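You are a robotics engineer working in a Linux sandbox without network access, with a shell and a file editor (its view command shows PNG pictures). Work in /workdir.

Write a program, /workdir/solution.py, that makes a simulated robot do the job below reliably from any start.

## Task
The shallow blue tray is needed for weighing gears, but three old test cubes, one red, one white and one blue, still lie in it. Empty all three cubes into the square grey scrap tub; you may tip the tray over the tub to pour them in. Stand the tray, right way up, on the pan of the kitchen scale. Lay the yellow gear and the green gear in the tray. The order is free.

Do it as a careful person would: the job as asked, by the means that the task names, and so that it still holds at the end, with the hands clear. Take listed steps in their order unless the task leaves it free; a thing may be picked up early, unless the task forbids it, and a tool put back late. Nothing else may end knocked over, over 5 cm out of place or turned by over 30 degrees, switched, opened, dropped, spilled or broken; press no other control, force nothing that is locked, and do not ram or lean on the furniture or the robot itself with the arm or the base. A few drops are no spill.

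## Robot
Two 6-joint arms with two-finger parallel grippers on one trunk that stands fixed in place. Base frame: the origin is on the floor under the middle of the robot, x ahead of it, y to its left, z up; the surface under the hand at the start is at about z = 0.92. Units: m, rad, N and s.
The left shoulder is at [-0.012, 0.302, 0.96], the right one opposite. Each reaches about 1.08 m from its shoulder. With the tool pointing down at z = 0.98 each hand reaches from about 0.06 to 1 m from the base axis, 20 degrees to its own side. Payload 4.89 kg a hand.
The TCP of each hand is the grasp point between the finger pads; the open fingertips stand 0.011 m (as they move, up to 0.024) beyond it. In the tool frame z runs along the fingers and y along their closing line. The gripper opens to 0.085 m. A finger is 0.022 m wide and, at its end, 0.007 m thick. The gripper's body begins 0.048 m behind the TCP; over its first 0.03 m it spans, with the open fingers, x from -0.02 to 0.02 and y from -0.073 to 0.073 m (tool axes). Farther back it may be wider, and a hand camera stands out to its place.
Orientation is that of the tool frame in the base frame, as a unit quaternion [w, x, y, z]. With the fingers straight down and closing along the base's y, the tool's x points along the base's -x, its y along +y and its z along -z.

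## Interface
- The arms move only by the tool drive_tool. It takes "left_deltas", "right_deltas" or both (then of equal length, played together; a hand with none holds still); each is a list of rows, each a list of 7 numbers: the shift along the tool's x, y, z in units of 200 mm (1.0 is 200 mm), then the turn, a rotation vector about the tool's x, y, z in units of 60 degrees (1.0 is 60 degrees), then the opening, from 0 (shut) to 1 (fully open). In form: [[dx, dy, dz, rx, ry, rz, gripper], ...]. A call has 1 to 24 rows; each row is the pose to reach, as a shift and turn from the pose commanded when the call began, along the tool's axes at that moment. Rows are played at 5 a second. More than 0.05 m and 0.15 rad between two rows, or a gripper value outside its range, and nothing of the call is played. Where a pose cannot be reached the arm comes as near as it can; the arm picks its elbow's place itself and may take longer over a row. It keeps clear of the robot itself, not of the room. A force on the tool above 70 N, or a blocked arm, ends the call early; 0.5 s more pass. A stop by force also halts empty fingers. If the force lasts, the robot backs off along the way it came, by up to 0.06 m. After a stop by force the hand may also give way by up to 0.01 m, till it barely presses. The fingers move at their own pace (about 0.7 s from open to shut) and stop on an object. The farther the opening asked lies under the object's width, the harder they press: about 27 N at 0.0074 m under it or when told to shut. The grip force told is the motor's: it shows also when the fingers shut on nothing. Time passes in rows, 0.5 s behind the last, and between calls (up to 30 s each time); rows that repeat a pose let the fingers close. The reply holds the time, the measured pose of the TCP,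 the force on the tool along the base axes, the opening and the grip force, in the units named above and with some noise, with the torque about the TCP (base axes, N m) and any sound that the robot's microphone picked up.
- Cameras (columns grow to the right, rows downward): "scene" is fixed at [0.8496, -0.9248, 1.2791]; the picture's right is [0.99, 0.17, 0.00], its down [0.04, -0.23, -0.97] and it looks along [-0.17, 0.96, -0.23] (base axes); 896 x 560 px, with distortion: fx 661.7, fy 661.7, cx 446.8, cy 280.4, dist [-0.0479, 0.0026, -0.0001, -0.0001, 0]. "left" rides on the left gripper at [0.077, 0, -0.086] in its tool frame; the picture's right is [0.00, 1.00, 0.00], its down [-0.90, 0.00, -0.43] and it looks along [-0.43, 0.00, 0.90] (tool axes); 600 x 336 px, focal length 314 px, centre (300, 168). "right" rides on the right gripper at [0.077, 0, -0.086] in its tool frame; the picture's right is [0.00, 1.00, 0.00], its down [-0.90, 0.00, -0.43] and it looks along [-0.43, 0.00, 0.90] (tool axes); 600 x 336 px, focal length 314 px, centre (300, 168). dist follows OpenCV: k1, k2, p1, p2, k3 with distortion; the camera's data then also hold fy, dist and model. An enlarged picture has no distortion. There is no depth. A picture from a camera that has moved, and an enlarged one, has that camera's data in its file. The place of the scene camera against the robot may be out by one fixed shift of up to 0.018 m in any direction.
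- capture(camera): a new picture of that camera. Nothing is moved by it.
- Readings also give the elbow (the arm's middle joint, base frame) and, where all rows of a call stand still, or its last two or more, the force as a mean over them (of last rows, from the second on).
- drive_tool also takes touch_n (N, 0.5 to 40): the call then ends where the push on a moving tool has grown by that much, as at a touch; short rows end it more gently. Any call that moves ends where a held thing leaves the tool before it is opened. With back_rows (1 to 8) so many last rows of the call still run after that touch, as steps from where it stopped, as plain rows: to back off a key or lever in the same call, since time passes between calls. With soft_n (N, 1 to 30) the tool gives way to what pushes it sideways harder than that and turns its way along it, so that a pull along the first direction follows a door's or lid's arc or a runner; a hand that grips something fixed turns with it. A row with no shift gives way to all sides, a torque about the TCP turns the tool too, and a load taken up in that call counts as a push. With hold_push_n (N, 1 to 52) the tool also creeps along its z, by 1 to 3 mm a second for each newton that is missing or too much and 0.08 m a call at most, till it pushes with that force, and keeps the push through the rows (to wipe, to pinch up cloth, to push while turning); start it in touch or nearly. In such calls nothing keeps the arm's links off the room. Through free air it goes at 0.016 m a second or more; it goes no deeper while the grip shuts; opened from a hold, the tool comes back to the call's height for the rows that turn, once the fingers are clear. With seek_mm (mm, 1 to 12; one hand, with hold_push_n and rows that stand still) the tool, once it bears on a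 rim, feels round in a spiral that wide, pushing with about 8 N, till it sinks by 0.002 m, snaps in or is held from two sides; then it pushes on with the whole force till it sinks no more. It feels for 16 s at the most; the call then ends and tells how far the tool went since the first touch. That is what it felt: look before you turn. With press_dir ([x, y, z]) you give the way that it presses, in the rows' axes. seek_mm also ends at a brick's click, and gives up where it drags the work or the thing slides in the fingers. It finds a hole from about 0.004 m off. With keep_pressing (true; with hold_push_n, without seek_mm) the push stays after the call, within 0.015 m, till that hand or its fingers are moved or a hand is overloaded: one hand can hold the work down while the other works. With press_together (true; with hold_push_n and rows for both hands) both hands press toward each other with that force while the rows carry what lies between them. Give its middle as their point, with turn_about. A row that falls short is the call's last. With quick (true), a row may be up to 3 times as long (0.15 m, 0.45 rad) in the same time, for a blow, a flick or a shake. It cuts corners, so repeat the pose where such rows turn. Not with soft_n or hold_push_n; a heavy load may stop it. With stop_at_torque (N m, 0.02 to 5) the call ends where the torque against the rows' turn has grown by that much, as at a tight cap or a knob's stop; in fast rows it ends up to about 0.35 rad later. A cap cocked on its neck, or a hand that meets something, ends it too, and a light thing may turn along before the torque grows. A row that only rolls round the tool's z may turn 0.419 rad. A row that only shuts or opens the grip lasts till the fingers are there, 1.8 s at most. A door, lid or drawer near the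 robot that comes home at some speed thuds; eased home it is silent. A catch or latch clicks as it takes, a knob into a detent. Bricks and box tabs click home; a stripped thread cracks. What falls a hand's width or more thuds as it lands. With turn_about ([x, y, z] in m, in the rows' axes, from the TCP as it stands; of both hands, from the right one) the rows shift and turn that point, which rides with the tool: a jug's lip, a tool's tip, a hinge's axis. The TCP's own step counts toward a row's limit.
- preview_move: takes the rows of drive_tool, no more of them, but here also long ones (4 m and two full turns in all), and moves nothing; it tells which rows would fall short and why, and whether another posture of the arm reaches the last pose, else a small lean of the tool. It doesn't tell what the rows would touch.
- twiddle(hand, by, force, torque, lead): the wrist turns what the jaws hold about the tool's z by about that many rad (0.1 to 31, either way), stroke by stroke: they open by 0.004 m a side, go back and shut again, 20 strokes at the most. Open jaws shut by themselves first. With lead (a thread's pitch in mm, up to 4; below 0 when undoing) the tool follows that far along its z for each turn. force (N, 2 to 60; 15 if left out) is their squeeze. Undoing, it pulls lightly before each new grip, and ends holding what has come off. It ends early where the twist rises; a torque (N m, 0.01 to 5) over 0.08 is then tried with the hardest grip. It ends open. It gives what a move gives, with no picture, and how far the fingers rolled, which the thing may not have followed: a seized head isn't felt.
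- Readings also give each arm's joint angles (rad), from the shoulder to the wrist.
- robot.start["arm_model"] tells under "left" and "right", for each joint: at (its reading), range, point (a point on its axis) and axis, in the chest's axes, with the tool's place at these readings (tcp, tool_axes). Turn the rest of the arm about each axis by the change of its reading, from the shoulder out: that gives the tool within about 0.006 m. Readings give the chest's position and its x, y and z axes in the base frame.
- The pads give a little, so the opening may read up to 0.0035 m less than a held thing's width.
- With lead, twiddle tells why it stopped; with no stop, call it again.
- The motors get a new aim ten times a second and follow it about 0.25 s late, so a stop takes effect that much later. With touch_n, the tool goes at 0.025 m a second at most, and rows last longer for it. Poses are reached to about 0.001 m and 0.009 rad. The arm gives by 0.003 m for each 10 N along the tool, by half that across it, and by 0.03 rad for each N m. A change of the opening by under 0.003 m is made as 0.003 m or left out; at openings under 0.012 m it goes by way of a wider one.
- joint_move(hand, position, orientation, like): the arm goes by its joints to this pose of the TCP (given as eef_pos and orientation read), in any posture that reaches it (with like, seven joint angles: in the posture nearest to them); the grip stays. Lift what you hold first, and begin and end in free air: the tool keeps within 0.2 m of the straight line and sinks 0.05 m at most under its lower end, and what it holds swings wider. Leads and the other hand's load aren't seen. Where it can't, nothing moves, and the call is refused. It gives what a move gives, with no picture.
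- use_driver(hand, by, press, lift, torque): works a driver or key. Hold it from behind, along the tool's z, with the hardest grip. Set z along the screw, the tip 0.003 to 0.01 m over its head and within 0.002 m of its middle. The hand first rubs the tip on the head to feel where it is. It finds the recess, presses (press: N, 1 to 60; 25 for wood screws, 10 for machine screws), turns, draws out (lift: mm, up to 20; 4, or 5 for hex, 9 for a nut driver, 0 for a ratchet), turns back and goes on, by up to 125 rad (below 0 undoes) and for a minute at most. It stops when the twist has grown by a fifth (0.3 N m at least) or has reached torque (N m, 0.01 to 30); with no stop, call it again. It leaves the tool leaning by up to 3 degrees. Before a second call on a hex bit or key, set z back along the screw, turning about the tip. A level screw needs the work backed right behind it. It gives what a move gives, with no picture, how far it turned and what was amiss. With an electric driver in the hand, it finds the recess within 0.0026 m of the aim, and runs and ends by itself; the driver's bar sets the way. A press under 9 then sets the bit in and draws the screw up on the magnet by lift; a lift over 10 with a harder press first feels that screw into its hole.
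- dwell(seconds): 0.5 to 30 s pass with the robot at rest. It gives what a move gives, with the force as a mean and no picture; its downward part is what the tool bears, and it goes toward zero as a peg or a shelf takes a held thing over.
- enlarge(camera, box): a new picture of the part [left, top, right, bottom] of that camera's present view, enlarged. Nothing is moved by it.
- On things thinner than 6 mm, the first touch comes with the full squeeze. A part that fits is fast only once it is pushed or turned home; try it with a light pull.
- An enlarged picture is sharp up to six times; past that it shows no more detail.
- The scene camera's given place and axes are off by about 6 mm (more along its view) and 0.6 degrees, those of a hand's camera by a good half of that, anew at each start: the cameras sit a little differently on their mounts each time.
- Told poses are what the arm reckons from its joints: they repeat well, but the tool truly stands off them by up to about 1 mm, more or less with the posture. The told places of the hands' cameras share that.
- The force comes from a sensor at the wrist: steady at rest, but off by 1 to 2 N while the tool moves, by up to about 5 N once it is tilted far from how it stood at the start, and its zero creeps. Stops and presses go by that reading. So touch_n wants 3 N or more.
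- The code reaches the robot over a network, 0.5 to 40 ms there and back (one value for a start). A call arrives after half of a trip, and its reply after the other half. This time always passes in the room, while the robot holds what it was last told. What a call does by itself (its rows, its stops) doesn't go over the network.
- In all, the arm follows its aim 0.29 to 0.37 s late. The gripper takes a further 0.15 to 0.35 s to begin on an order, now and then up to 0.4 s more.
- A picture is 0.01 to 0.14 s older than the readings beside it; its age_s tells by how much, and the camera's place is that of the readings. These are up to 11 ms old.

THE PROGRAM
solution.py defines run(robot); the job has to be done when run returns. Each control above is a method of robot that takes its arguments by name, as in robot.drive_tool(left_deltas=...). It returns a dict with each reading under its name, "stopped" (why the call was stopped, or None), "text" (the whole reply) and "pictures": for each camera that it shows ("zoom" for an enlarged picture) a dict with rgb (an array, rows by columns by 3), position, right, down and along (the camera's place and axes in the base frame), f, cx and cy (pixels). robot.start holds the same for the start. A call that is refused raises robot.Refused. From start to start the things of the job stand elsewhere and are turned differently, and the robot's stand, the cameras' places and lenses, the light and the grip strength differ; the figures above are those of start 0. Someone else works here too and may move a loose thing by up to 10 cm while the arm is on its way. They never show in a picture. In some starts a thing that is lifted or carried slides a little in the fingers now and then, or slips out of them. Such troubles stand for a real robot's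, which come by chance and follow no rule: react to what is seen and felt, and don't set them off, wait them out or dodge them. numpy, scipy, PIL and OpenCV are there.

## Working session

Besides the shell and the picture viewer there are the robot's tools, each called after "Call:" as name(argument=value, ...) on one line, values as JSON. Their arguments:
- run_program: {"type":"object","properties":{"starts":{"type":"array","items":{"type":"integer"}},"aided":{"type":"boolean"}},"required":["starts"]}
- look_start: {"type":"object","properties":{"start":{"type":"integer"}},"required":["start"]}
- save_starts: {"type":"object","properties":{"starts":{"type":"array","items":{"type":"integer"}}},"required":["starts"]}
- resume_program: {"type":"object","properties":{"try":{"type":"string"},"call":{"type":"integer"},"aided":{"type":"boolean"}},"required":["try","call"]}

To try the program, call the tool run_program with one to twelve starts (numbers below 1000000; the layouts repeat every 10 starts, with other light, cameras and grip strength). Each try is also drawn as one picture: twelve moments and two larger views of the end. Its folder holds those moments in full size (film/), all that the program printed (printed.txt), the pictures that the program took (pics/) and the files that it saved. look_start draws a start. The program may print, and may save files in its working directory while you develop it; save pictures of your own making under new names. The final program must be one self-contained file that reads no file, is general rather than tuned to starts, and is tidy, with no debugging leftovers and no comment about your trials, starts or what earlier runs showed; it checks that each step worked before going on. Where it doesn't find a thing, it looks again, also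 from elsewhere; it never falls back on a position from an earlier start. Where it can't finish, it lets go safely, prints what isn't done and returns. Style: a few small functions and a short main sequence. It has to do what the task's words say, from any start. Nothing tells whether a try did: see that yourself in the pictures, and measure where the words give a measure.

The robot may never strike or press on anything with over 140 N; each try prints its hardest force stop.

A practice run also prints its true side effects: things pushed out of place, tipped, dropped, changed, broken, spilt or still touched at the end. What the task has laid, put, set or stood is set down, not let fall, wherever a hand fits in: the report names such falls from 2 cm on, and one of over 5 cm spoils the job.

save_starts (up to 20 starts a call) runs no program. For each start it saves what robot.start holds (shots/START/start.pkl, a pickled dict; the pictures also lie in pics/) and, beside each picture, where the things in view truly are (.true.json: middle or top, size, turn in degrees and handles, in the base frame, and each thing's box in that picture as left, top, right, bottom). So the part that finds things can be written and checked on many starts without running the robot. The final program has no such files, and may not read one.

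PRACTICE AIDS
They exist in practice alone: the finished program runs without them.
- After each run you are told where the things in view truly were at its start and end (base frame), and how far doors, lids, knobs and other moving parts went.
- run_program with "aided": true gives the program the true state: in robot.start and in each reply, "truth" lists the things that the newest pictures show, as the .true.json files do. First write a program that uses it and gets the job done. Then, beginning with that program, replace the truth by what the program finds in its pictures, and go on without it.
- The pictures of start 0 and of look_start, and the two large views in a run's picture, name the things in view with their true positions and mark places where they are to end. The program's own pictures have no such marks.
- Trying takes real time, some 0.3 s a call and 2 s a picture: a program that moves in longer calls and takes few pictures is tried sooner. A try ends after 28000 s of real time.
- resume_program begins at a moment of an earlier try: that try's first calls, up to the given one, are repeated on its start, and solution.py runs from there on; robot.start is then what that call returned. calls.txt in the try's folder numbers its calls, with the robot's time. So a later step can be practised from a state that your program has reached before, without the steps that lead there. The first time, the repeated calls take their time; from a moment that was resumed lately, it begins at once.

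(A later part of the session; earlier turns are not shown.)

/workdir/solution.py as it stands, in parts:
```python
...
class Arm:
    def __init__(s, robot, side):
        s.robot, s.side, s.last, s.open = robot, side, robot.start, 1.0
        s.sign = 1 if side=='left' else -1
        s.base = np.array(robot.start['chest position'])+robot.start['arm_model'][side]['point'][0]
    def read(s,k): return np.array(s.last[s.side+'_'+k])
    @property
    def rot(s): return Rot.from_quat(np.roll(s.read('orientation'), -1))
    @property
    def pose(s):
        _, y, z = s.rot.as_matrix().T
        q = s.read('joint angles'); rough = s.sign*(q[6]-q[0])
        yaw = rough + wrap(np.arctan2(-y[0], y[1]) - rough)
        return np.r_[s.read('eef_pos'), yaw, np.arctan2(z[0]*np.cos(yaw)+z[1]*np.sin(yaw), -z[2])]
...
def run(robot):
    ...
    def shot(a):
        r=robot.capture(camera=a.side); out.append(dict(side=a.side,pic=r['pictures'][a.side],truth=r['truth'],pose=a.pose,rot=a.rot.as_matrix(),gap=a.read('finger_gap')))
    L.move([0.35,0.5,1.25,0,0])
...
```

View /workdir/v/h.png

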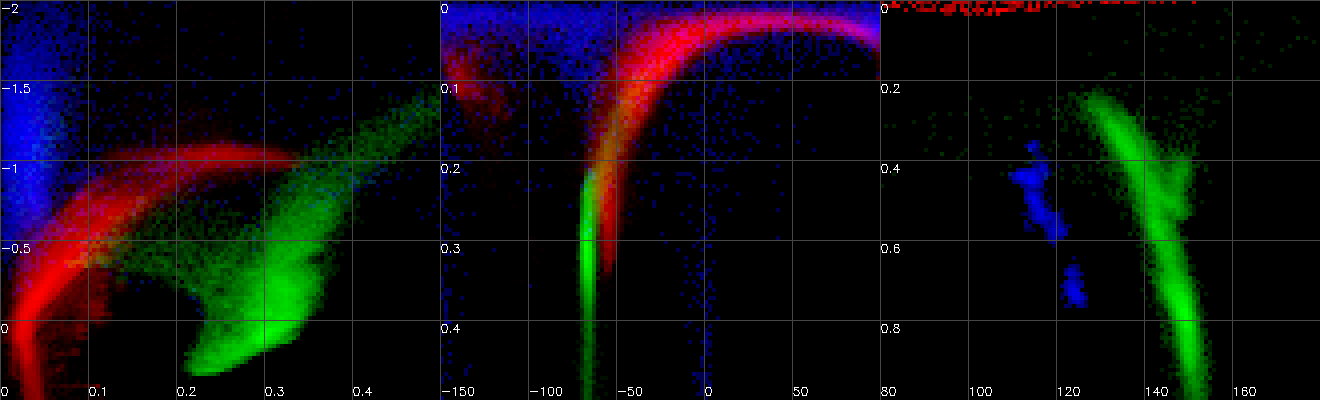

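```bash
cd /workdir; cat > main.py <<'E'
"""Put three cubes into the scrap tub, two gears into the tray, and the tray on the scale."""
from dataclasses import dataclass, field

import cv2
import numpy as np
from scipy import ndimage
from scipy.spatial.transform import Rotation

TABLE = 0.92
OPEN = 0.085
CRUISE = 1.10
GRID_ORIGIN, GRID_STEP, GRID_SHAPE = np.array([0.2, -0.6]), 0.004, (265, 300)
LAYERS = np.arange(0.002, 0.16, 0.004)
PARK = {"left": (0.35, 0.52, 1.25, 0, 0), "right": (0.35, -0.52, 1.25, 0, 0)}
SURVEY = {
    "right": [(0.48, -0.2, 1.25, 0, -0.25), (0.70, -0.42, 1.22, 1.2, 0), (0.78, -0.3, 1.2, 0.3, 0.2),
              (0.74, -0.1, 1.2, 0, 0.1)],
    "left": [(0.48, 0.18, 1.25, 0, -0.2), (0.68, 0.25, 1.25, 0, -0.1), (0.78, 0.1, 1.18, -1.0, 0.1)],
}
COLOURS = {
    "wood": lambda hue, chroma, light: (abs(hue + 72) < 12) & (abs(chroma - 0.37) < 0.2) & (light > -1.5),
    "yellow": lambda hue, chroma, light: (abs(hue + 85) < 15) & (chroma > 0.75),
    "green": lambda hue, chroma, light: (abs(hue + 150) < 25) & (chroma > 0.45),
    "red": lambda hue, chroma, light: (abs(hue + 3) < 23) & (chroma > 0.35),
    "blue": lambda hue, chroma, light: (abs(hue - 112) < 19) & (chroma > 0.33),
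    "azure": lambda hue, chroma, light: (hue > 100) & (chroma > 0.17),
    "white": lambda hue, chroma, light: (chroma < 0.15) & (light > -0.45),
    "grey": lambda hue, chroma, light: chroma < 0.15,
    "steel": lambda hue, chroma, light: ((chroma < 0.17) | (abs(hue + 40) < 21) & (chroma < 0.36)) & (light > -1.25),
}


class Trouble(Exception):
    """A step did not work out."""


@dataclass(eq=False)
class Thing:
    name: str
    colour: str
    size: tuple
    corner: float
    symmetry: int
    floor: float = 0.0
    foot: float = TABLE
    xy: np.ndarray = None
    yaw: float = 0.0

    def outside(self, dx, dy, yaw):
        c, s = np.cos(yaw), np.sin(yaw)
        u = np.abs(c * dx + s * dy) - self.size[0] / 2 + self.corner
        v = np.abs(c * dy - s * dx) - self.size[1] / 2 + self.corner
        return np.hypot(np.maximum(u, 0), np.maximum(v, 0)) + np.minimum(np.maximum(u, v), 0) - self.corner

    def distance(self, x, y):
        return self.outside(x - self.xy[0], y - self.xy[1], self.yaw)


def wrap(angle, period=2 * np.pi):
    return (angle + period / 2) % period - period / 2


def unit(angle):
    return np.stack([np.cos(angle), np.sin(angle)], -1)


def axes(poses):
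    poses = np.asarray(poses, float)
    return Rotation.from_euler("ZY", np.stack([poses[..., 3], np.pi - poses[..., 4]], -1))


def shifted(poses, along=(0, 0, 0), up=0.0):
    poses = np.array(poses, float)
    poses[..., :3] += axes(poses).apply(along) + (0, 0, up)
    return poses


def tip_length(gap):
    return np.sqrt(0.0572**2 - (gap / 2 - 0.005) ** 2) - 0.0322


def hand_balls(gap):
    tip, balls = tip_length(gap), []
    for side in (-1, 1):
        balls += [(x, side * (gap / 2 + r), tip - back, r + 0.0005)
                  for x in (-0.007, 0.007) for back, r in ((0.004, 0.004), (0.016, 0.006), (0.03, 0.007))]
        balls += [(0, side * (gap / 2 + 0.016), tip - 0.048, 0.017), (0, side * (0.046 + 0.12 * gap), -0.065, 0.02),
                  (0, side * 0.025, -0.06, 0.022)]
    balls += [(0, 0, z, 0.044) for z in (-0.1, -0.15, -0.2)]
    return np.array(balls + [(-0.044, 0, -0.095, 0.028), (0.085, 0, -0.098, 0.026)])


class View:
    def __init__(self, picture, arm, hidden):
        self.arm, self.turn, self.told_eye = arm, arm.rotation, np.array(picture["position"])
        lens = np.array([[picture["f"], 0, picture["cx"]], [0, picture["f"], picture["cy"]], [0, 0, 1]])
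        self.matrix = lens @ np.array([picture["right"], picture["down"], picture["along"]])
        log = np.log(cv2.GaussianBlur(picture["rgb"].astype(np.float32), (0, 0), 0.8) + 4)
        red, light, blue = log[..., 0] - log[..., 1], log[..., 1], log[..., 2] - log[..., 1]
        wood = (red > 0) & (red < 0.3) & (blue < -0.22) & (blue > -0.7) & (light > 4.2)
        red, blue = red - np.median(red[wood]) + 0.12, blue - np.median(blue[wood]) - 0.28
        self.tones = np.degrees(np.arctan2(blue, red)), np.hypot(red, blue), light - np.median(light[wood])
        self.clear = np.ones(light.shape, np.float32)
        for corners in hidden:
            pixels = (corners - self.eye) @ self.matrix.T
            cv2.fillConvexPoly(self.clear, cv2.convexHull((pixels[:, :2] / pixels[:, 2:]).astype(np.int32)), 0)

    @property
    def eye(self):
        return self.told_eye + self.turn.apply(self.arm.camera_shift)

    def mask(self, *colours):
        return np.where(np.any([COLOURS[c](*self.tones) for c in colours], axis=0), self.clear, -self.clear)

    def plan(self, mask, origin, z, step, shape):
        warp = self.matrix @ np.c_[[0, step, 0], [step, 0, 0], np.r_[origin, z] - self.eye]
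        return cv2.warpPerspective(mask, warp, shape[::-1], flags=cv2.INTER_LINEAR | cv2.WARP_INVERSE_MAP)

    def match(self, thing, centre, reach, step, yaws):
        band = np.clip(thing.size[1] / 5, 0.004, 0.012)
        half, count = int((np.hypot(*thing.size[:2]) / 2 + band) / step) + 1, int(reach / step)
        origin, mask = np.array(centre) - (count + half) * step, self.mask(thing.colour)
        top, foot = (self.plan(mask, origin, thing.foot + z, step, (2 * (count + half) + 1,) * 2)
                     for z in (thing.size[2], 0))
        dx, dy = np.mgrid[-half:half + 1, -half:half + 1] * step
        best = (-1, *centre, 0)
        for yaw in yaws:
            distance, score = thing.outside(dx, dy, yaw), 0
            inside = np.clip(0.5 - distance / step, 0, 1) * (distance > -0.012)
            around = np.clip(0.5 + distance / step, 0, 1) * (distance < band)
            for image, kernel in ((top, inside), (-np.minimum(top, foot), around)):
                kernel = (kernel / kernel.sum()).astype(np.float32)
                seen = cv2.matchTemplate(np.abs(image), kernel, cv2.TM_CCORR)
                score = score + cv2.matchTemplate(image, kernel, cv2.TM_CCORR) / np.maximum(0.2 + 0.8 * seen, 0.52) / 2
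            cell = np.unravel_index(score.argmax(), score.shape)
            best = max(best, (score[cell], *(origin + (np.array(cell) + half) * step), yaw))
        return np.array(best)

    def detect(self, thing, centre, reach):
        yaws = np.arange(0, 2 * np.pi / thing.symmetry, 0.13) if thing.symmetry else [0]
        _, x, y, yaw = self.match(thing, centre, reach, 0.002 if thing.size[1] < 0.06 else 0.004, yaws)
        return self.match(thing, (x, y), 0.006, 0.0007, yaw + np.radians(np.arange(-6, 7) if thing.symmetry else [0]))


class Arm:
    def __init__(self, robot, side):
        self.robot, self.side, self.sign = robot, side, 1 if side == "left" else -1
        self.reading, self.opening, self.camera_shift = robot.start, OPEN, np.zeros(3)
        self.base = np.add(robot.start["chest position"], robot.start["arm_model"][side]["point"][0])
        self.load = None

    def read(self, name):
        return np.array(self.reading[f"{self.side}_{name}"])

    @property
    def rotation(self):
        return Rotation.from_quat(np.roll(self.read("orientation"), -1))

    @property
    def pose(self):
        _, y, z = self.rotation.as_matrix().T
        joints = self.read("joint angles")
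        rough = self.sign * (joints[6] - joints[0])
        yaw = rough + wrap(np.arctan2(-y[0], y[1]) - rough)
        return np.r_[self.read("eef_pos"), yaw, np.arctan2(z[:2] @ unit(yaw), -z[2])]

    def posture(self, poses):
        x, _, z = np.moveaxis(axes(poses).as_matrix(), 2, 0)
        wrist = poses[:, :3] - 0.242 * z - self.base
        offset = np.arcsin(np.minimum(1, 0.134 / np.hypot(wrist[:, 0], wrist[:, 1])))
        heading = np.arctan2(wrist[:, 1], wrist[:, 0]) + self.sign * offset
        normal = np.c_[unit(heading + np.pi / 2), 0 * heading]
        link = np.cross(z, normal)
        link /= np.linalg.norm(link, axis=1, keepdims=True)
        excess = np.linalg.norm(wrist - 0.1 * link + self.sign * 0.134 * normal, axis=1) - 0.808
        roll = np.arctan2(np.sum(np.cross(link, x) * z, 1), -np.sum(x * link, 1))
        return excess, poses[:, 3] - heading + wrap(roll - poses[:, 3] + heading)

    def within_reach(self, poses):
        poses = np.array(poses, float)
        for _ in range(5):
            inward = self.base[:2] - poses[:, :2]
            poses[:, :2] += inward * (np.maximum(self.posture(poses)[0], 0) / np.hypot(*inward.T))[:, None]
        return poses

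    def move(self, *goals, step=0.03, **options):
        path = [self.pose]
        for goal in goals:
            change = np.subtract(goal, path[-1])
            count = int(max(np.linalg.norm(change[:3]) / step, np.hypot(*change[3:]) / 0.11)) + 1
            path += list(np.linspace(path[-1], goal, count + 1)[1:])
        path = self.within_reach(path[1:])
        for first in range(0, len(path), 24):
            part, inverse = path[first:first + 24], self.rotation.inv()
            rows = np.c_[inverse.apply(part[:, :3] - self.pose[:3]) / 0.2,
                         (inverse * axes(part)).as_rotvec() / (np.pi / 3), np.full(len(part), self.opening / OPEN)]
            if self.drive(rows, **options):
                break
        return self.reading["stopped"]

    def drive(self, rows, **options):
        self.reading = self.robot.drive_tool(**{f"{self.side}_deltas": np.asarray(rows).tolist()}, **options)
        if self.load and self.load.size[1] < OPEN and self.read("finger_gap") < self.load.size[1] / 2:
            raise Trouble(f"the {self.load.name} slipped")
        if self.reading["stopped"] and "touch_n" not in options:
            raise Trouble(self.reading["stopped"])
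        return self.reading["stopped"]

    def grip(self, opening):
        self.opening = opening
        self.drive([[0, 0, 0, 0, 0, 0, opening / OPEN]] * 3)

    def travel(self, goal, height=CRUISE, **options):
        ends = np.array([self.pose, goal])
        if np.hypot(*(ends[1, :2] - ends[0, :2])) > 0.03:
            ends[:, 2] = np.maximum(ends[:, 2], height)
        self.move(*ends, goal, **options)

    def look(self):
        gap, hidden = float(self.read("finger_gap")), []
        for side in (-1, 1):
            for part in (((0.002, -0.003, 0.009), (-0.036, -0.003, 0.016)), ((-0.034, -0.006, 0.02), (-0.07, -0.02, 0.045))):
                hidden.append([(x, side * (gap / 2 + y), tip_length(gap) + z)
                               for z, *ys in part for y in ys for x in (-0.014, 0.014)])
        hidden = [self.pose[:3] + self.rotation.apply(corners) for corners in hidden]
        if self.load:
            hidden.append(self.pose[:3] + self.rotation.apply(self.load_corners))
        return View(self.robot.capture(camera=self.side)["pictures"][self.side], self, hidden)


class Bench:
    def __init__(self, robot):
        self.arms = [Arm(robot, side) for side in SURVEY]
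        self.tray = Thing("tray", "azure", (0.17, 0.12, 0.03), 0.012, 2, floor=0.004)
        self.tub = Thing("tub", "grey", (0.09, 0.09, 0.06), 0.012, 4, floor=0.016)
        self.scale = Thing("scale", "steel", (0.22, 0.17, 0.018), 0.02, 2, floor=0.018)
        self.cubes = [Thing(f"{c} cube", c, (0.02, 0.02, 0.02), 0, 4, foot=TABLE + 0.004) for c in ("red", "white", "blue")]
        self.gears = [Thing(f"{c} gear", c, (d, d, 0.008), d / 2, 0) for c, d in (("yellow", 0.05), ("green", 0.042))]
        self.things = [self.tray, self.tub, self.scale, *self.gears, *self.cubes]
        self.views, self.binned = [], []

    def make_way(self, arm):
        for other in self.arms:
            if other is not arm and np.linalg.norm(other.pose - PARK[other.side]) > 0.05:
                other.travel(PARK[other.side], step=0.04)

    def survey(self):
        self.views = []
        for arm in self.arms:
            self.make_way(arm)
            arm.opening = OPEN
            for pose in SURVEY[arm.side]:
                arm.travel(pose, step=0.04)
                self.views.append(arm.look())
        self.find_all()

    def find_all(self):
        for thing in self.things:
            if thing in self.binned:
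                continue
            if thing in self.cubes:
                self.spot(thing, self.views, self.tray.xy if thing.xy is None else thing.xy, 0.08 if thing.xy is None else 0.15)
            else:
                self.spot(thing, self.views, (0.72, 0), 0.5)

    def spot(self, thing, views, centre, reach, least=0.65):
        score, x, y, yaw = max((view.detect(thing, centre, reach) for view in views), key=lambda hit: hit[0])
        if score > least:
            thing.xy, thing.yaw = np.array([x, y]), yaw
        return score > least

    def calibrate(self, arm, thing):
        self.make_way(arm)
        hits = []
        for yaw in (-np.pi / 2, np.pi / 2):
            arm.travel([*(thing.xy - 0.02 * unit(yaw)), thing.foot + thing.size[2] + 0.14, yaw, 0], step=0.04)
            hits.append(arm.look().detect(thing, thing.xy, 0.03))
        error = (hits[1][1:3] - hits[0][1:3]) / 2
        if min(hits[0][0], hits[1][0]) > 0.6 and np.hypot(*error) < 0.015:
            arm.camera_shift = arm.camera_shift - arm.rotation.inv().apply(np.r_[error, 0])

    def room(self, without):
        masks = [view.mask("wood", "azure") for view in self.views]
        heights = np.zeros(GRID_SHAPE)
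        for z in LAYERS[::2]:
            votes = np.array([view.plan(mask, GRID_ORIGIN, TABLE + z, GRID_STEP, GRID_SHAPE)
                              for view, mask in zip(self.views, masks)])
            heights[(votes.max(0) < 0.5) & (np.sum(votes < -0.5, 0) > 1)] = z + 0.004
        x, y = GRID_ORIGIN[:, None, None] + np.indices(GRID_SHAPE) * GRID_STEP
        known = [thing for thing in self.things if thing.xy is not None and thing not in self.binned]
        for thing in known:
            heights[thing.distance(x, y) < 0.006] = 0
        for thing in known:
            distance = thing.distance(x, y)
            if thing is not without:
                solid = (distance < 0.001) & ((distance > -0.004) | (thing is not self.tray))
                top = np.where((distance < -0.004) & (thing.floor > 0), thing.floor, thing.size[2]) + thing.foot - TABLE
                heights = np.maximum(heights, solid * top)
        self.heights = heights
        return ndimage.distance_transform_edt(LAYERS > heights[..., None], sampling=GRID_STEP) - GRID_STEP / 2

    def choose(self, arms, poses, gap, without, bonus=0.0):
        room, balls, best = self.room(without), hand_balls(gap), (-np.inf, None, None)
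        centres = poses[:, None, :3] + np.einsum("nij,bj->nbi", axes(poses).as_matrix(), balls[:, :3])
        cells = (centres - np.r_[GRID_ORIGIN, TABLE + LAYERS[0]]) / GRID_STEP
        space = ndimage.map_coordinates(room, np.moveaxis(cells, 2, 0), order=1, mode="nearest")
        space += np.maximum(centres[..., 2] - TABLE - LAYERS[-1], 0)
        space = np.where(balls[:, 3] > 0.01, np.minimum(space, centres[..., 2] - TABLE), space) - balls[:, 3]
        merit = bonus - np.exp(-space / 0.005).sum(1) ** 0.5 - np.abs(poses[:, 4])
        for arm in arms:
            excess, roll = arm.posture(shifted(poses, up=0.03))
            value = np.where((excess < -0.003) & (np.abs(roll) < 2.95), merit - 0.05 * np.abs(roll) - 0.1 * np.exp(excess / 0.03), -np.inf)
            i = value.argmax()
            if value[i] > best[0]:
                best = (value[i], arm, poses[i])
                self.note = dict(value=value[i], space=space[i].min(), ball=space[i].argmin(), excess=excess[i], roll=roll[i])
        if best[1] is None:
            raise Trouble("out of reach")
        return best[1:]


def pinch_poses(points, z, yaws, tilts, gap):
    poses = np.array([(*point, z, yaw, tilt) for point, yaw in zip(points, yaws) for tilt in tilts])
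    poses[:, :2] += 0.0125 * np.sin(poses[:, 4:]) * unit(poses[:, 3])
    poses[:, 2] += 0.011 * np.abs(np.sin(poses[:, 4]))
    return shifted(poses, (0, 0, -tip_length(gap)))


def turns(thing, extra=0.0):
    step = 2 * np.pi / thing.symmetry if thing.symmetry else np.radians(10)
    yaws = (thing.yaw + extra) % step + step * np.arange(-40, 40)
    return yaws[np.abs(yaws) < 4.2]


def grasps(bench, thing):
    """Hands, poses and approach opening."""
    tilts = np.arange(-0.75, 0.31, 0.05)
    if thing is bench.tray:
        yaws = turns(thing)
        sides = [(thing.xy + s * 0.0585 * unit(yaw + np.pi / 2), yaw) for yaw in yaws for s in (-1, 1)]
        return bench.arms[1:], pinch_poses([p for p, _ in sides], thing.foot + 0.008, [y for _, y in sides], [0.0], 0.003), 0.03
    yaws = turns(thing)
    lift = 0.005 if thing in bench.cubes else 0.0018
    return bench.arms, pinch_poses([thing.xy] * len(yaws), thing.foot + lift, yaws, tilts, thing.size[1]), thing.size[1] + 0.02


def pick(bench, thing):
    for _ in range(4):
        arms, poses, opening = grasps(bench, thing)
        if thing in bench.gears:
            arms = arms[:1]
        bonus = -5 * np.hypot(*(poses[:, :2] - arms[0].base[:2]).T) if thing is bench.tray else 0.0
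        arm, pose = bench.choose(arms, poses, opening, thing, bonus)
        bench.make_way(arm)
        arm.opening, planned, planned_yaw = opening, thing.xy, thing.yaw
        arm.travel(shifted(pose, (0, 0, -0.06), up=0.02))
        view = arm.look()
        if not bench.spot(thing, [view], thing.xy, 0.02) and not bench.spot(thing, [view], thing.xy, 0.13):
            raise Trouble(f"the {thing.name} is not where it was")
        bench.views.append(view)
        if np.hypot(*(thing.xy - planned)) < 0.012:
            break
    pose = pose + np.r_[thing.xy - planned, 0, wrap(thing.yaw - planned_yaw, 2 * np.pi / thing.symmetry) if thing.symmetry else 0, 0]
    arm.move(shifted(pose, (0, 0, -0.025), up=0.025))
    if arm.move(shifted(pose, up=0.012), pose, step=0.005, touch_n=6) and arm.pose[2] > pose[2] + 0.004:
        raise Trouble(f"a finger met something at the {thing.name}")
    arm.grip(0)
    if thing is not bench.tray and abs(arm.read("finger_gap") - thing.size[1]) > 0.007:
        raise Trouble(f"missed the {thing.name}")
    corners = [np.r_[thing.xy + (a * (thing.size[0] / 2 + 0.003)) * unit(thing.yaw) + b * (thing.size[1] / 2 + 0.003) * unit(thing.yaw + np.pi / 2), thing.foot + c * thing.size[2]]
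               for a in (-1, 1) for b in (-1, 1) for c in (0, 1)]
    arm.load, arm.load_corners = thing, arm.rotation.inv().apply(corners - arm.pose[:3])
    arm.hold = np.r_[thing.xy - arm.pose[:2], thing.foot - arm.pose[2], thing.yaw - arm.pose[3], arm.pose[3]]
    return arm


def releases(bench, arm, thing, target):
    if target is bench.tub:
        yaws = np.r_[turns(target), turns(target, np.pi / 4)]
        spots = [target.xy + 0.018 * unit(target.yaw + np.pi / 4 + len(bench.binned) * 2 * np.pi / 3)]
        z = target.foot + 0.026
    elif target is bench.tray:
        yaws = turns(thing)
        spots = [target.xy + s * unit(target.yaw) + t * unit(target.yaw + np.pi / 2) for s in np.arange(-0.045, 0.046, 0.005) for t in (-0.01, 0, 0.01)]
        others = [g for g in bench.gears if g is not thing and target.distance(*g.xy) < 0]
        spots = [s for s in spots if (all(g.distance(*s) > thing.corner + 0.008 for g in others) if others else np.hypot(*(s - target.xy)) > 0.03)]
        z = target.foot + target.floor
    else:
        yaws = turns(target, np.pi / 2 - arm.hold[3])
        away = unit(target.yaw) * np.sign(unit(target.yaw) @ target.xy)
        spots, z = [target.xy + 0.018 * away], target.foot + target.floor
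        yaws = yaws[np.abs(yaws - arm.hold[4]) < np.pi / 2]
    poses = []
    for yaw in yaws:
        c, s = unit(yaw - arm.hold[4])
        offset = np.array([[c, -s], [s, c]]) @ arm.hold[:2]
        poses += [(*(spot - offset), z - arm.hold[2], yaw, arm.pose[4]) for spot in spots]
    return np.array(poses)


def place(bench, arm, thing, target):
    opening = 0.025 if thing is bench.tray else thing.size[1] + 0.012
    height = TABLE + 0.095 - arm.hold[2]
    for attempt in range(4):
        poses = releases(bench, arm, thing, target)
        _, pose = bench.choose([arm], poses, opening, thing, -0.05 * np.abs(poses[:, 3] - arm.pose[3]))
        planned = target.xy
        above = np.r_[pose[:2], height, pose[3:]]
        if attempt == 0:
            arm.move(shifted(arm.pose, up=0.03), step=0.015)
        arm.travel(above, height, step=0.02)
        view = arm.look()
        if not bench.spot(target, [view], target.xy, 0.02, 0.6) and not bench.spot(target, [view], target.xy, 0.13, 0.6):
            raise Trouble(f"the {target.name} is not where it was")
        if np.hypot(*(target.xy - planned)) < 0.012:
            break
    pose[:2] += target.xy - planned
    if target is bench.tub:
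        arm.move(np.r_[pose[:2], height, pose[3:]])
        arm.move(pose, step=0.004, touch_n=4)
    else:
        arm.move(np.r_[pose[:2], height, pose[3:]], shifted(pose, up=0.015), step=0.015)
        arm.move(shifted(pose, up=-0.006), step=0.0015, touch_n=4)
    arm.load = None
    c, s = unit(arm.pose[3] - arm.hold[4])
    thing.xy, thing.foot = arm.pose[:2] + np.array([[c, -s], [s, c]]) @ arm.hold[:2], target.foot + target.floor
    arm.grip(opening)
    arm.move(shifted(arm.pose, up=0.025), np.r_[shifted(pose, (0, 0, -0.03))[:2], height + 0.02, pose[3:]], step=0.02)
    arm.grip(OPEN)
    view = arm.look()
    if target is bench.tub:
        bench.binned.append(thing)
    else:
        bench.spot(thing, [view], thing.xy, 0.03)


def run(robot):
    bench = Bench(robot)
    bench.survey()
    bench.calibrate(bench.arms[1], bench.tub)
    bench.calibrate(bench.arms[0], bench.tray)
    bench.find_all()
    jobs = [(c, bench.tub) for c in bench.cubes] + [(g, bench.tray) for g in bench.gears] + [(bench.tray, bench.scale)]
    for thing, target in jobs:
        for _ in range(3):
            try:
                place(bench, pick(bench, thing), thing, target)
                break
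            except Trouble as trouble:
                print(thing.name, trouble)
                for arm in bench.arms:
                    arm.load = None
                    arm.look()
                    arm.move(shifted(arm.pose, up=0.03))
                bench.survey()
    bench.make_way(None)
E
cat > dbg.py <<'E'

# ---- debug wrapper ----
import json as _json, pickle as _pickle, time as _time
_run = run
_log = open('log.txt', 'w')
def _p(*a): print(*a, file=_log, flush=True)
class _Robot:
    def __init__(s, r): s.r, s.start, s.Refused, s.n, s.prev = r, r.start, r.Refused, 0, {}
    def __getattr__(s, name):
        def call(**kw):
            s.n += 1; r = getattr(s.r, name)(**kw)
            if name == 'drive_tool':
                side = 'left' if 'left_deltas' in kw else 'right'; rows = kw[side + '_deltas']
                _p(f"#{s.n} t{r['t']} {side[0]} rows{len(rows)} g{rows[-1][6]:.2f}", 'touch' if 'touch_n' in kw else '', r[side+'_eef_pos'], 'q', [r[side+'_joint angles'][i] for i in (3,6)], 'gap', r[side+'_finger_gap'], 'F', r[side+'_wrist_force'], 'STOP:' + r['stopped'] if r['stopped'] else '',
                   *[f'{k}={v}' for k, v in r.items() if not k.startswith(('left', 'right', 'chest')) and k not in ('t', 'text', 'stopped', 'truth', 'pictures') or 'short' in k])
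            else:
                th = r.get('truth') or []
                th = th['things'] if isinstance(th, dict) else th
                s.truth = th
                _p(f"#{s.n} {name} {kw}", ' '.join(f"{t['name'].split()[-1]}{t['size'][0] if t['name']=='gear' else ''}({t['centre'][0]},{t['centre'][1]},{t['centre'][2]},{t['yaw']:.0f}{',TILT%s'%t['tilt'] if t.get('tilt') else ''})" for t in th if 'centre' in t and 'size' in t and t['name'] in ('gear','test cube','parts tray','scrap tub','kitchen scale')))
            return r
        return call
_views = []
def _wrap(cls, name, after):
    f = getattr(cls, name)
    def g(self, *a, **k):
        r = f(self, *a, **k); after(self, r, *a, **k); return r
    setattr(cls, name, g)
_hits = []
_wrap(View, 'detect', lambda s, r, thing, *a, **k: _hits.append(np.round(r, 4)))
def _spot(s, r, thing, views, *a, **k):
    _p('   spot', thing.name, r, max(_hits, key=lambda h: h[0]) if _hits else None, 'views', len(views), 'foot', round(thing.foot, 4)); _hits.clear()
_wrap(Bench, 'spot', _spot)
_wrap(Bench, 'choose', lambda s, r, *a, **k: (_p('   choose', r[0].side, r[1].round(3), {k: round(float(v), 4) for k, v in getattr(s, 'note', {}).items()}), np.save(f'heights_{s.arms[0].robot.n}.npy', (s.heights*1000).astype(np.uint8))))
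_wrap(Bench, 'calibrate', lambda s, r, arm, *a: (_p('   calib', arm.side, arm.camera_shift.round(4), _hits), _hits.clear()))
def _view(s, r, pic, arm, hidden):
    _views.append(dict(n=arm.robot.n, pic={k: v for k, v in pic.items() if k != 'rgb'}, side=arm.side, reading={k: v for k, v in arm.reading.items() if k not in ('pictures', 'truth', 'text')}, shift=arm.camera_shift.copy(), hidden=hidden, truth=getattr(arm.robot, 'truth', None), load=arm.load and arm.load.name))
_wrap(View, '__init__', _view)
def run(robot):
    np.set_printoptions(suppress=True, linewidth=200)
    try: _run(_Robot(robot))
    finally: _pickle.dump(_views, open('views.pkl', 'wb'))
E
cat main.py dbg.py > solution.py
```

```text
(no output)
```

Call:
run_program(starts=[0], aided=true)

```text
start 0: the program ran to its end; ended at 607 s after 276 calls; force stops 0; side effects: gear yellow on the floor; test cube on the floor; parts tray was dropped, not set down; picture: runs/004_start0/film.png
truly, at the start (base frame, m): test cube middle [0.565, -0.185, 0.934], turned -90.0 degrees; scrap tub middle [0.503, 0.004, 0.95], turned 157.0 degrees; test cube middle [0.515, -0.23, 0.934], turned -90.0 degrees; test cube middle [0.565, -0.275, 0.934], turned -90.0 degrees; parts tray middle [0.54, -0.23, 0.935], turned -90.0 degrees; kitchen scale pan top [0.808, 0.2, 0.938], turned -88.0 degrees; gear middle [0.875, -0.083, 0.928], turned -19.0 degrees; parts tray top [0.54, -0.23, 0.924], turned -90.0 degrees; gear middle [1.068, -0.216, 0.928], turned 69.0 degrees; support scrap middle [0.492, 0.011, 0.93], turned 169.0 degrees; support scrap middle [0.504, -0.023, 0.93], turned -171.0 degrees; support scrap middle [0.527, 0.015, 0.93], turned 149.0 degrees; sanding block middle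 [0.72, -0.26, 0.935], turned -5.0 degrees; kitchen scale tare button middle [0.706, 0.142, 0.939], slid to -0.0 (shut 0.0, open 0.002); hex key middle [0.7, 0.025, 0.922], turned -20.0 degrees; printed block middle [0.73, -0.16, 0.935], turned -96.0 degrees
truly, at the end (base frame, m): scrap tub middle [0.499, 0.0, 0.95], turned 157.0 degrees; test cube middle [0.361, -0.284, 0.01], turned -33.0 degrees; parts tray middle [0.206, 0.466, 0.015], turned -24.0 degrees; kitchen scale pan top [0.808, 0.2, 0.938], turned -88.0 degrees; gear middle [0.564, 0.366, 0.128], turned 40.0 degrees
truly, parts that move: kitchen scale tare button slides from 0 (shut) to 2 (open) mm: -0 at the start, -0 to -0 on the way, -0 at the end; dryer start key slides from 0 (shut) to 2 (open) mm: -0 at the start, -0 to -0 on the way, -0 at the end; filament dryer lid turns from 0 (shut) to 100 (open) degrees: -0 at the start, -0 to -0 on the way, -0 at the end; dryer heat dial turns from -90 (shut) to 90 (open) degrees: -90 at the start, -90 to -90 on the way, -90 at the end
yellow gear the yellow gear is not where it was
green gear missed the green gear
green gear the tray is not where it was
tray the scale is not where it was
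tray the tray is not where it was
tray the tray is not where it was
```

```bash
cd /workdir/runs/004_start0; grep -v "^#[0-9]* t[0-9.]* . rows2[0-4] .*\] *$" log.txt | sed 's/ q \[[^]]*\]//; s/{.camera.: //' | cut -c1-210 | sed -n 12,125p
```

```text
#12 capture 'left'} cube(0.565,-0.185,0.934,-90) tub(0.503,0.004,0.95,157) cube(0.515,-0.23,0.934,-90) cube(0.565,-0.275,0.934,-90) tray(0.54,-0.23,0.935,-90) gear0.052(0.875,-0.083,0.928,-19) gear0.044(1.068,-
#13 t22.9 l rows8 g1.00  [0.6803, 0.2511, 1.2507] gap 0.0853 F [0.4, -1.5, -0.4] 
#14 capture 'left'} cube(0.565,-0.185,0.934,-90) tub(0.503,0.004,0.95,157) cube(0.515,-0.23,0.934,-90) cube(0.565,-0.275,0.934,-90) tray(0.54,-0.23,0.935,-90) gear0.052(0.875,-0.083,0.928,-19) gear0.044(1.068,-
#15 t25.9 l rows12 g1.00  [0.78, 0.0997, 1.1791] gap 0.0853 F [0.2, 0.1, -0.4] 
#16 capture 'left'} cube(0.565,-0.185,0.934,-90) tub(0.503,0.004,0.95,157) cube(0.515,-0.23,0.934,-90) cube(0.565,-0.275,0.934,-90) tray(0.54,-0.23,0.935,-90) gear0.052(0.875,-0.083,0.928,-19) gear0.044(1.068,-
   spot tray True [ 0.9207  0.5421 -0.2412  1.56  ] views 7 foot 0.92
   spot tub True [ 0.9315  0.4979 -0.0014  1.17  ] views 7 foot 0.92
   spot scale True [0.9722 0.7847 0.1967 0.0349] views 7 foot 0.92
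   spot yellow gear True [ 0.9844  0.8693 -0.09    0.    ] views 7 foot 0.92
   spot green gear True [ 0.9375  1.0587 -0.2113  0.    ] views 7 foot 0.92
   spot red cube True [ 0.9739  0.5601 -0.1905  0.0253] views 7 foot 0.924
   spot white cube True [ 0.9851  0.5588 -0.2752  1.56  ] views 7 foot 0.924
   spot blue cube True [ 0.9747  0.5141 -0.2372  1.5173] views 7 foot 0.924
#17 t36.7 l rows10 g1.00  [0.4974, 0.0195, 1.12] gap 0.0853 F [-0.2, -0.6, 0.0] 
#18 capture 'left'} cube(0.565,-0.185,0.934,-90) tub(0.503,0.004,0.95,157) cube(0.515,-0.23,0.934,-90) cube(0.565,-0.275,0.934,-90) tray(0.54,-0.23,0.935,-90) gear0.052(0.875,-0.083,0.928,-19) gear0.044(1.068,-
#20 t44.2 l rows7 g1.00  [0.4977, -0.021, 1.1205] gap 0.0853 F [-0.1, 0.1, -0.8] 
#21 capture 'left'} cube(0.565,-0.185,0.934,-90) tub(0.503,0.004,0.95,157) cube(0.515,-0.23,0.934,-90) cube(0.565,-0.275,0.934,-90) tray(0.54,-0.23,0.935,-90) gear0.052(0.875,-0.083,0.928,-19) gear0.044(1.068,-
   calib left [-0.0033  0.0014 -0.    ] [array([0.846 , 0.5005, 0.0059, 1.17  ]), array([ 0.9311,  0.5033, -0.0007,  1.1525])]
#22 t48.4 l rows17 g1.00  [0.3514, 0.5202, 1.2491] gap 0.0853 F [-0.3, -1.0, 0.0] 
#23 t52.4 r rows17 g1.00  [0.5412, -0.2211, 1.0886] gap 0.0853 F [-0.1, 0.1, 0.9] 
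#24 capture 'right'} cube(0.565,-0.185,0.934,-90) tub(0.503,0.004,0.95,157) cube(0.515,-0.23,0.934,-90) cube(0.565,-0.275,0.934,-90) tray(0.54,-0.23,0.935,-90) gear0.052(0.875,-0.083,0.928,-19) gear0.044(1.068,
#26 t60.0 r rows7 g1.00  [0.5418, -0.2613, 1.0901] gap 0.0853 F [0.0, 0.3, 0.5] 
#27 capture 'right'} cube(0.565,-0.185,0.934,-90) tub(0.503,0.004,0.95,157) cube(0.515,-0.23,0.934,-90) cube(0.565,-0.275,0.934,-90) tray(0.54,-0.23,0.935,-90) gear0.052(0.875,-0.083,0.928,-19) gear0.044(1.068,
   calib right [-0.0038 -0.0001 -0.    ] [array([ 0.8071,  0.5402, -0.2292,  1.56  ]), array([ 0.8215,  0.54  , -0.2367,  1.56  ])]
   spot tray True [ 0.9203  0.5433 -0.2379  1.56  ] views 7 foot 0.92
   spot tub True [0.9343 0.5014 0.0007 1.17  ] views 7 foot 0.92
   spot scale True [0.9725 0.788  0.1981 0.0349] views 7 foot 0.92
   spot yellow gear True [ 0.986   0.8733 -0.088   0.    ] views 7 foot 0.92
   spot green gear True [ 0.9403  1.062  -0.214   0.    ] views 7 foot 0.92
   spot red cube True [ 0.9758  0.5628 -0.1865  0.0253] views 7 foot 0.924
   spot white cube True [ 0.9849  0.5615 -0.2779  1.56  ] views 7 foot 0.924
   spot blue cube True [ 0.9723  0.5161 -0.2339  1.5173] views 7 foot 0.924
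   choose right [ 0.563 -0.192  0.956 -1.546 -0.45 ] {'value': -2.2384, 'space': 0.0025, 'ball': 10.0, 'excess': -0.3357, 'roll': -1.5184}
#29 t77.0 r rows9 g0.47  [0.5634, -0.2178, 1.0307] gap 0.04 F [0.1, 0.4, 1.0] 
#30 capture 'right'} cube(0.565,-0.185,0.934,-90) tub(0.503,0.004,0.95,157) cube(0.515,-0.23,0.934,-90) cube(0.565,-0.275,0.934,-90) tray(0.54,-0.23,0.935,-90) gear0.052(0.875,-0.083,0.928,-19) gear0.044(1.068,
   spot red cube True [ 0.9269  0.5648 -0.1865  0.0253] views 1 foot 0.924
#31 t78.1 r rows2 g0.47  [0.5655, -0.2024, 1.0035] gap 0.04 F [-0.1, 0.9, 0.0] 
#32 t80.9 r rows11 g0.47 touch [0.5647, -0.1916, 0.9555] gap 0.04 F [-0.8, 0.6, 0.7] 
#33 t82.7 r rows3 g0.00  [0.5647, -0.1917, 0.9558] gap 0.02 F [-0.8, 0.4, 1.2] 
   choose right [ 0.5    0.019  0.978  0.385 -0.454] {'value': -3.0235, 'space': -0.0044, 'ball': 11.0, 'excess': -0.1175, 'roll': -0.1401}
#34 t84.7 r rows3 g0.00  [0.5648, -0.192, 0.986] gap 0.02 F [-0.6, 1.2, 0.6] 
#36 capture 'right'} cube(0.493,0.017,1.025,22,TILT1) tub(0.503,0.004,0.95,157) cube(0.516,-0.23,0.934,-90) cube(0.566,-0.275,0.934,-90) tray(0.541,-0.23,0.935,-90) gear0.052(0.875,-0.083,0.928,-19) gear0.044(1
   spot tub False [0.5871 0.5054 0.0047 1.17  ] views 1 foot 0.92
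   spot tub True [ 0.7582  0.3755 -0.0379  0.0175] views 1 foot 0.92
   choose right [ 0.384 -0.029  0.978 -2.339 -0.454] {'value': -6.3845, 'space': -0.0137, 'ball': 16.0, 'excess': -0.443, 'roll': -2.9222}
#38 t97.5 r rows3 g0.00  [0.3848, -0.0281, 1.0469] gap 0.02 F [0.4, 0.4, 0.8] 
#39 capture 'right'} cube(0.389,-0.024,1.025,-134,TILT1) tub(0.503,0.004,0.95,157) cube(0.516,-0.23,0.934,-90) cube(0.566,-0.275,0.934,-90) tray(0.541,-0.23,0.935,-90) gear0.052(0.875,-0.083,0.928,-19) gear0.04
   spot tub False [ 0.2804  0.3567 -0.0123  0.1553] views 1 foot 0.92
   spot tub True [0.8599 0.4981 0.0047 1.17  ] views 1 foot 0.92
   choose right [ 0.496  0.023  0.978  0.385 -0.456] {'value': -3.1284, 'space': -0.0044, 'ball': 11.0, 'excess': -0.1169, 'roll': -0.1464}
#41 t104.8 r rows3 g0.00  [0.4968, 0.0237, 1.0467] gap 0.02 F [-0.1, -0.5, -0.1] 
#42 capture 'right'} cube(0.491,0.022,1.025,22) tub(0.503,0.004,0.95,157) cube(0.516,-0.23,0.934,-90) cube(0.566,-0.275,0.934,-90) tray(0.541,-0.23,0.935,-90) gear0.052(0.875,-0.083,0.928,-19) gear0.044(1.068,-
   spot tub False [0.5418 0.5049 0.0054 1.17  ] views 1 foot 0.92
   spot tub True [ 0.7553  0.3748 -0.0367  0.0175] views 1 foot 0.92
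   choose right [ 0.384 -0.027  0.978 -2.339 -0.457] {'value': -7.6379, 'space': -0.0166, 'ball': 16.0, 'excess': -0.4435, 'roll': -2.9255}
#44 t112.2 r rows3 g0.00  [0.3834, -0.0273, 1.0471] gap 0.02 F [0.4, 0.4, 0.5] 
#45 capture 'right'} cube(0.387,-0.023,1.025,-134) tub(0.503,0.004,0.95,157) cube(0.516,-0.23,0.934,-90) cube(0.566,-0.275,0.934,-90) tray(0.541,-0.23,0.935,-90) gear0.052(0.875,-0.083,0.928,-19) gear0.044(1.06
   spot tub False [ 0.2808  0.3567 -0.0111  0.1553] views 1 foot 0.92
   spot tub True [0.8595 0.4988 0.0054 1.1525] views 1 foot 0.92
#46 t114.0 r rows5 g0.00  [0.5077, 0.0151, 1.0467] gap 0.02 F [-1.2, 0.2, 0.6] 
#47 t118.2 r rows18 g0.00 touch [0.5078, 0.0152, 0.9779] gap 0.02 F [-0.2, 0.7, 1.5] 
#48 t119.8 r rows3 g0.38  [0.5078, 0.0152, 0.9779] gap 0.032 F [-0.7, 0.7, 1.4] 
#49 t121.6 r rows6 g0.38  [0.4979, 0.0039, 1.0671] gap 0.032 F [-1.0, 1.4, 0.5] 
#50 t123.6 r rows3 g1.00  [0.4978, 0.0042, 1.067] gap 0.0853 F [0.2, 0.6, 0.2] 
#51 capture 'right'} cube(0.512,0.02,0.946,-132) tub(0.503,0.004,0.95,157) cube(0.516,-0.23,0.934,-90) cube(0.566,-0.275,0.934,-90) tray(0.541,-0.23,0.935,-90) gear0.052(0.875,-0.083,0.928,-19) gear0.044(1.068,
   choose left [ 0.561 -0.278  0.954 -3.152  0.   ] {'value': -1.5043, 'space': 0.0045, 'ball': 22.0, 'excess': -0.0133, 'roll': -2.3613}
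#54 t137.5 l rows9 g0.47  [0.5584, -0.2741, 1.0339] gap 0.04 F [-0.1, -1.2, -0.5] 
#55 capture 'left'} cube(0.512,0.02,0.946,-132) tub(0.503,0.004,0.95,157) cube(0.516,-0.23,0.934,-90) cube(0.566,-0.275,0.934,-90) tray(0.541,-0.23,0.935,-90) gear0.052(0.875,-0.083,0.928,-19) gear0.044(1.068,-
   spot white cube True [ 0.9709  0.5629 -0.2766  0.0253] views 1 foot 0.924
#56 t138.6 l rows2 g0.47  [0.5631, -0.276, 1.004] gap 0.04 F [-0.2, -0.6, -0.3] 
#57 t141.4 l rows11 g0.47 touch [0.5632, -0.2771, 0.9534] gap 0.04 F [0.7, -0.7, -0.4] 
#58 t143.2 l rows3 g0.00  [0.5632, -0.2771, 0.9537] gap 0.02 F [0.6, -1.0, 0.0] 
   choose left [ 0.487 -0.009  0.976  1.938  0.   ] {'value': -5.3136, 'space': -0.0105, 'ball': 18.0, 'excess': -0.2393, 'roll': 2.5023}
#59 t145.2 l rows3 g0.00  [0.5634, -0.2775, 0.9835] gap 0.02 F [-0.3, -1.1, -0.1] 
#62 t157.2 l rows3 g0.00  [0.4869, -0.0089, 1.0447] gap 0.02 F [0.1, -1.0, 0.2] 
#63 capture 'left'} cube(0.512,0.02,0.946,-132) tub(0.503,0.004,0.95,157) cube(0.516,-0.23,0.934,-90) cube(0.488,-0.012,1.025,-159) tray(0.541,-0.23,0.935,-90) gear0.052(0.875,-0.083,0.928,-19) gear0.044(1.068,
   spot tub True [0.7619 0.5007 0.0014 1.17  ] views 1 foot 0.92
#64 t158.1 l rows1 g0.00  [0.4887, -0.0133, 1.0449] gap 0.02 F [0.6, -0.7, -0.9] 
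#65 t162.3 l rows18 g0.00 touch [0.4893, -0.0132, 0.976] gap 0.02 F [0.2, -0.9, 0.1] 
#66 t163.9 l rows3 g0.38  [0.4893, -0.0131, 0.9761] gap 0.032 F [0.5, -0.3, 0.1] 
#67 t165.7 l rows6 g0.38  [0.4894, -0.013, 1.0642] gap 0.032 F [0.2, -0.6, -0.4] 
#68 t167.7 l rows3 g1.00  [0.4893, -0.013, 1.0642] gap 0.0853 F [0.1, -0.7, -0.5] 
#69 capture 'left'} cube(0.508,0.018,0.946,-134) tub(0.499,0.0,0.95,157) cube(0.516,-0.23,0.934,-90) cube(0.478,-0.015,0.934,171,TILT90) tray(0.541,-0.23,0.935,-90) gear0.052(0.875,-0.083,0.928,-19) gear0.044(1
   choose right [ 0.517 -0.234  0.954 -0.054 -0.05 ] {'value': -0.811, 'space': 0.0083, 'ball': 22.0, 'excess': -0.3362, 'roll': -0.1609}
#71 t177.0 r rows17 g0.47  [0.5196, -0.2351, 1.0324] gap 0.04 F [-0.5, -0.3, 0.4] 
#72 capture 'right'} cube(0.508,0.018,0.946,-134) tub(0.499,0.0,0.95,157) cube(0.516,-0.23,0.934,-90) cube(0.478,-0.015,0.934,171,TILT90) tray(0.541,-0.23,0.935,-90) gear0.052(0.875,-0.083,0.928,-19) gear0.044(
   spot blue cube True [ 0.9173  0.5167 -0.2306  0.0253] views 1 foot 0.924
#73 t177.8 r rows1 g0.47  [0.5186, -0.2304, 1.0049] gap 0.04 F [0.4, 0.3, 0.9] 
#74 t180.6 r rows11 g0.47 touch [0.5173, -0.2305, 0.9534] gap 0.04 F [0.4, 0.0, -0.1] 
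#75 t182.4 r rows3 g0.00  [0.5173, -0.2305, 0.9536] gap 0.02 F [-0.1, 0.4, 1.3] 
   choose right [ 0.518 -0.001  0.976  1.955 -0.052] {'value': -2.8702, 'space': -0.0031, 'ball': 4.0, 'excess': -0.2211, 'roll': 1.4111}
#76 t184.4 r rows3 g0.00  [0.5171, -0.2304, 0.9837] gap 0.02 F [-0.8, 0.0, 0.1] 
#78 capture 'right'} cube(0.508,0.018,0.946,-134) tub(0.499,0.0,0.95,157) cube(0.519,-0.001,1.026,22,TILT1) cube(0.478,-0.015,0.934,171,TILT90) tray(0.541,-0.23,0.935,-90) gear0.052(0.875,-0.083,0.928,-19) gear
   spot tub False [0.5486 0.4993 0.0007 1.2398] views 1 foot 0.92
   spot tub True [0.7425 0.3821 0.0148 0.6325] views 1 foot 0.92
   choose right [ 0.397  0.004  0.976  0.633 -0.046] {'value': -4.9892, 'space': -0.0064, 'ball': 4.0, 'excess': -0.2835, 'roll': -0.0166}
#79 t194.0 r rows14 g0.00  [0.3966, 0.0031, 1.0451] gap 0.02 F [0.1, 0.1, 0.1] 
#80 capture 'right'} cube(0.508,0.018,0.946,-134) tub(0.499,0.0,0.95,157) cube(0.395,0.002,1.026,-53) cube(0.478,-0.015,0.934,171,TILT90) tray(0.541,-0.23,0.935,-90) gear0.052(0.875,-0.083,0.928,-19) gear0.044(
   spot tub False [0.1607 0.3649 0.0404 0.1047] views 1 foot 0.92
   spot tub True [0.6369 0.4833 0.0009 1.2825] views 1 foot 0.92
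   choose right [ 0.501  0.001  0.976  2.853 -0.05 ] {'value': -3.1611, 'space': -0.0086, 'ball': 16.0, 'excess': -0.2431, 'roll': 2.2987}
#82 capture 'right'} cube(0.508,0.018,0.946,-134) tub(0.499,0.0,0.95,157) cube(0.502,0.001,1.025,74) cube(0.478,-0.015,0.934,171,TILT90) tray(0.541,-0.23,0.935,-90) gear0.052(0.875,-0.083,0.928,-19) gear0.044(1
   spot tub True [ 0.7068  0.4974 -0.0012  1.17  ] views 1 foot 0.92
   choose right [ 0.515 -0.003  0.976  1.955 -0.053] {'value': -2.838, 'space': -0.0031, 'ball': 4.0, 'excess': -0.2247, 'roll': 1.4114}
#83 t203.6 r rows11 g0.00  [0.5146, -0.0033, 1.0445] gap 0.02 F [0.4, -0.1, 0.4] 
#84 capture 'right'} cube(0.508,0.018,0.946,-134) tub(0.499,0.0,0.95,157) cube(0.515,-0.004,1.025,22) cube(0.478,-0.015,0.934,171,TILT90) tray(0.541,-0.23,0.935,-90) gear0.052(0.875,-0.083,0.928,-19) gear0.044(
   spot tub False [0.5739 0.4988 0.0009 1.2049] views 1 foot 0.92
   spot tub True [0.7358 0.379  0.0063 0.4947] views 1 foot 0.92
#85 t205.3 r rows4 g0.00  [0.3967, 0.0036, 1.0448] gap 0.02 F [-0.2, -0.2, -0.3] 
#86 t209.6 r rows18 g0.00 touch [0.3965, 0.0047, 0.9751] gap 0.02 F [-0.3, -0.1, 0.0] 
#87 t211.1 r rows3 g0.38  [0.3966, 0.0048, 0.9751] gap 0.032 F [-0.4, 0.2, -0.1]  heard=thud, thud
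#88 t212.9 r rows6 g0.38  [0.3959, 0.0059, 1.0649] gap 0.032 F [0.0, -0.1, -0.5] 
#89 t215.1 r rows3 g1.00  [0.3959, 0.0059, 1.065] gap 0.0853 F [0.0, -0.4, -0.2] 
#90 capture 'right'} cube(0.508,0.018,0.946,-134) tub(0.499,0.0,0.95,157) cube(0.361,-0.284,0.01,-33,TILT180) cube(0.478,-0.015,0.934,171,TILT90) tray(0.541,-0.23,0.935,-90) gear0.052(0.875,-0.083,0.928,-19) ge
```

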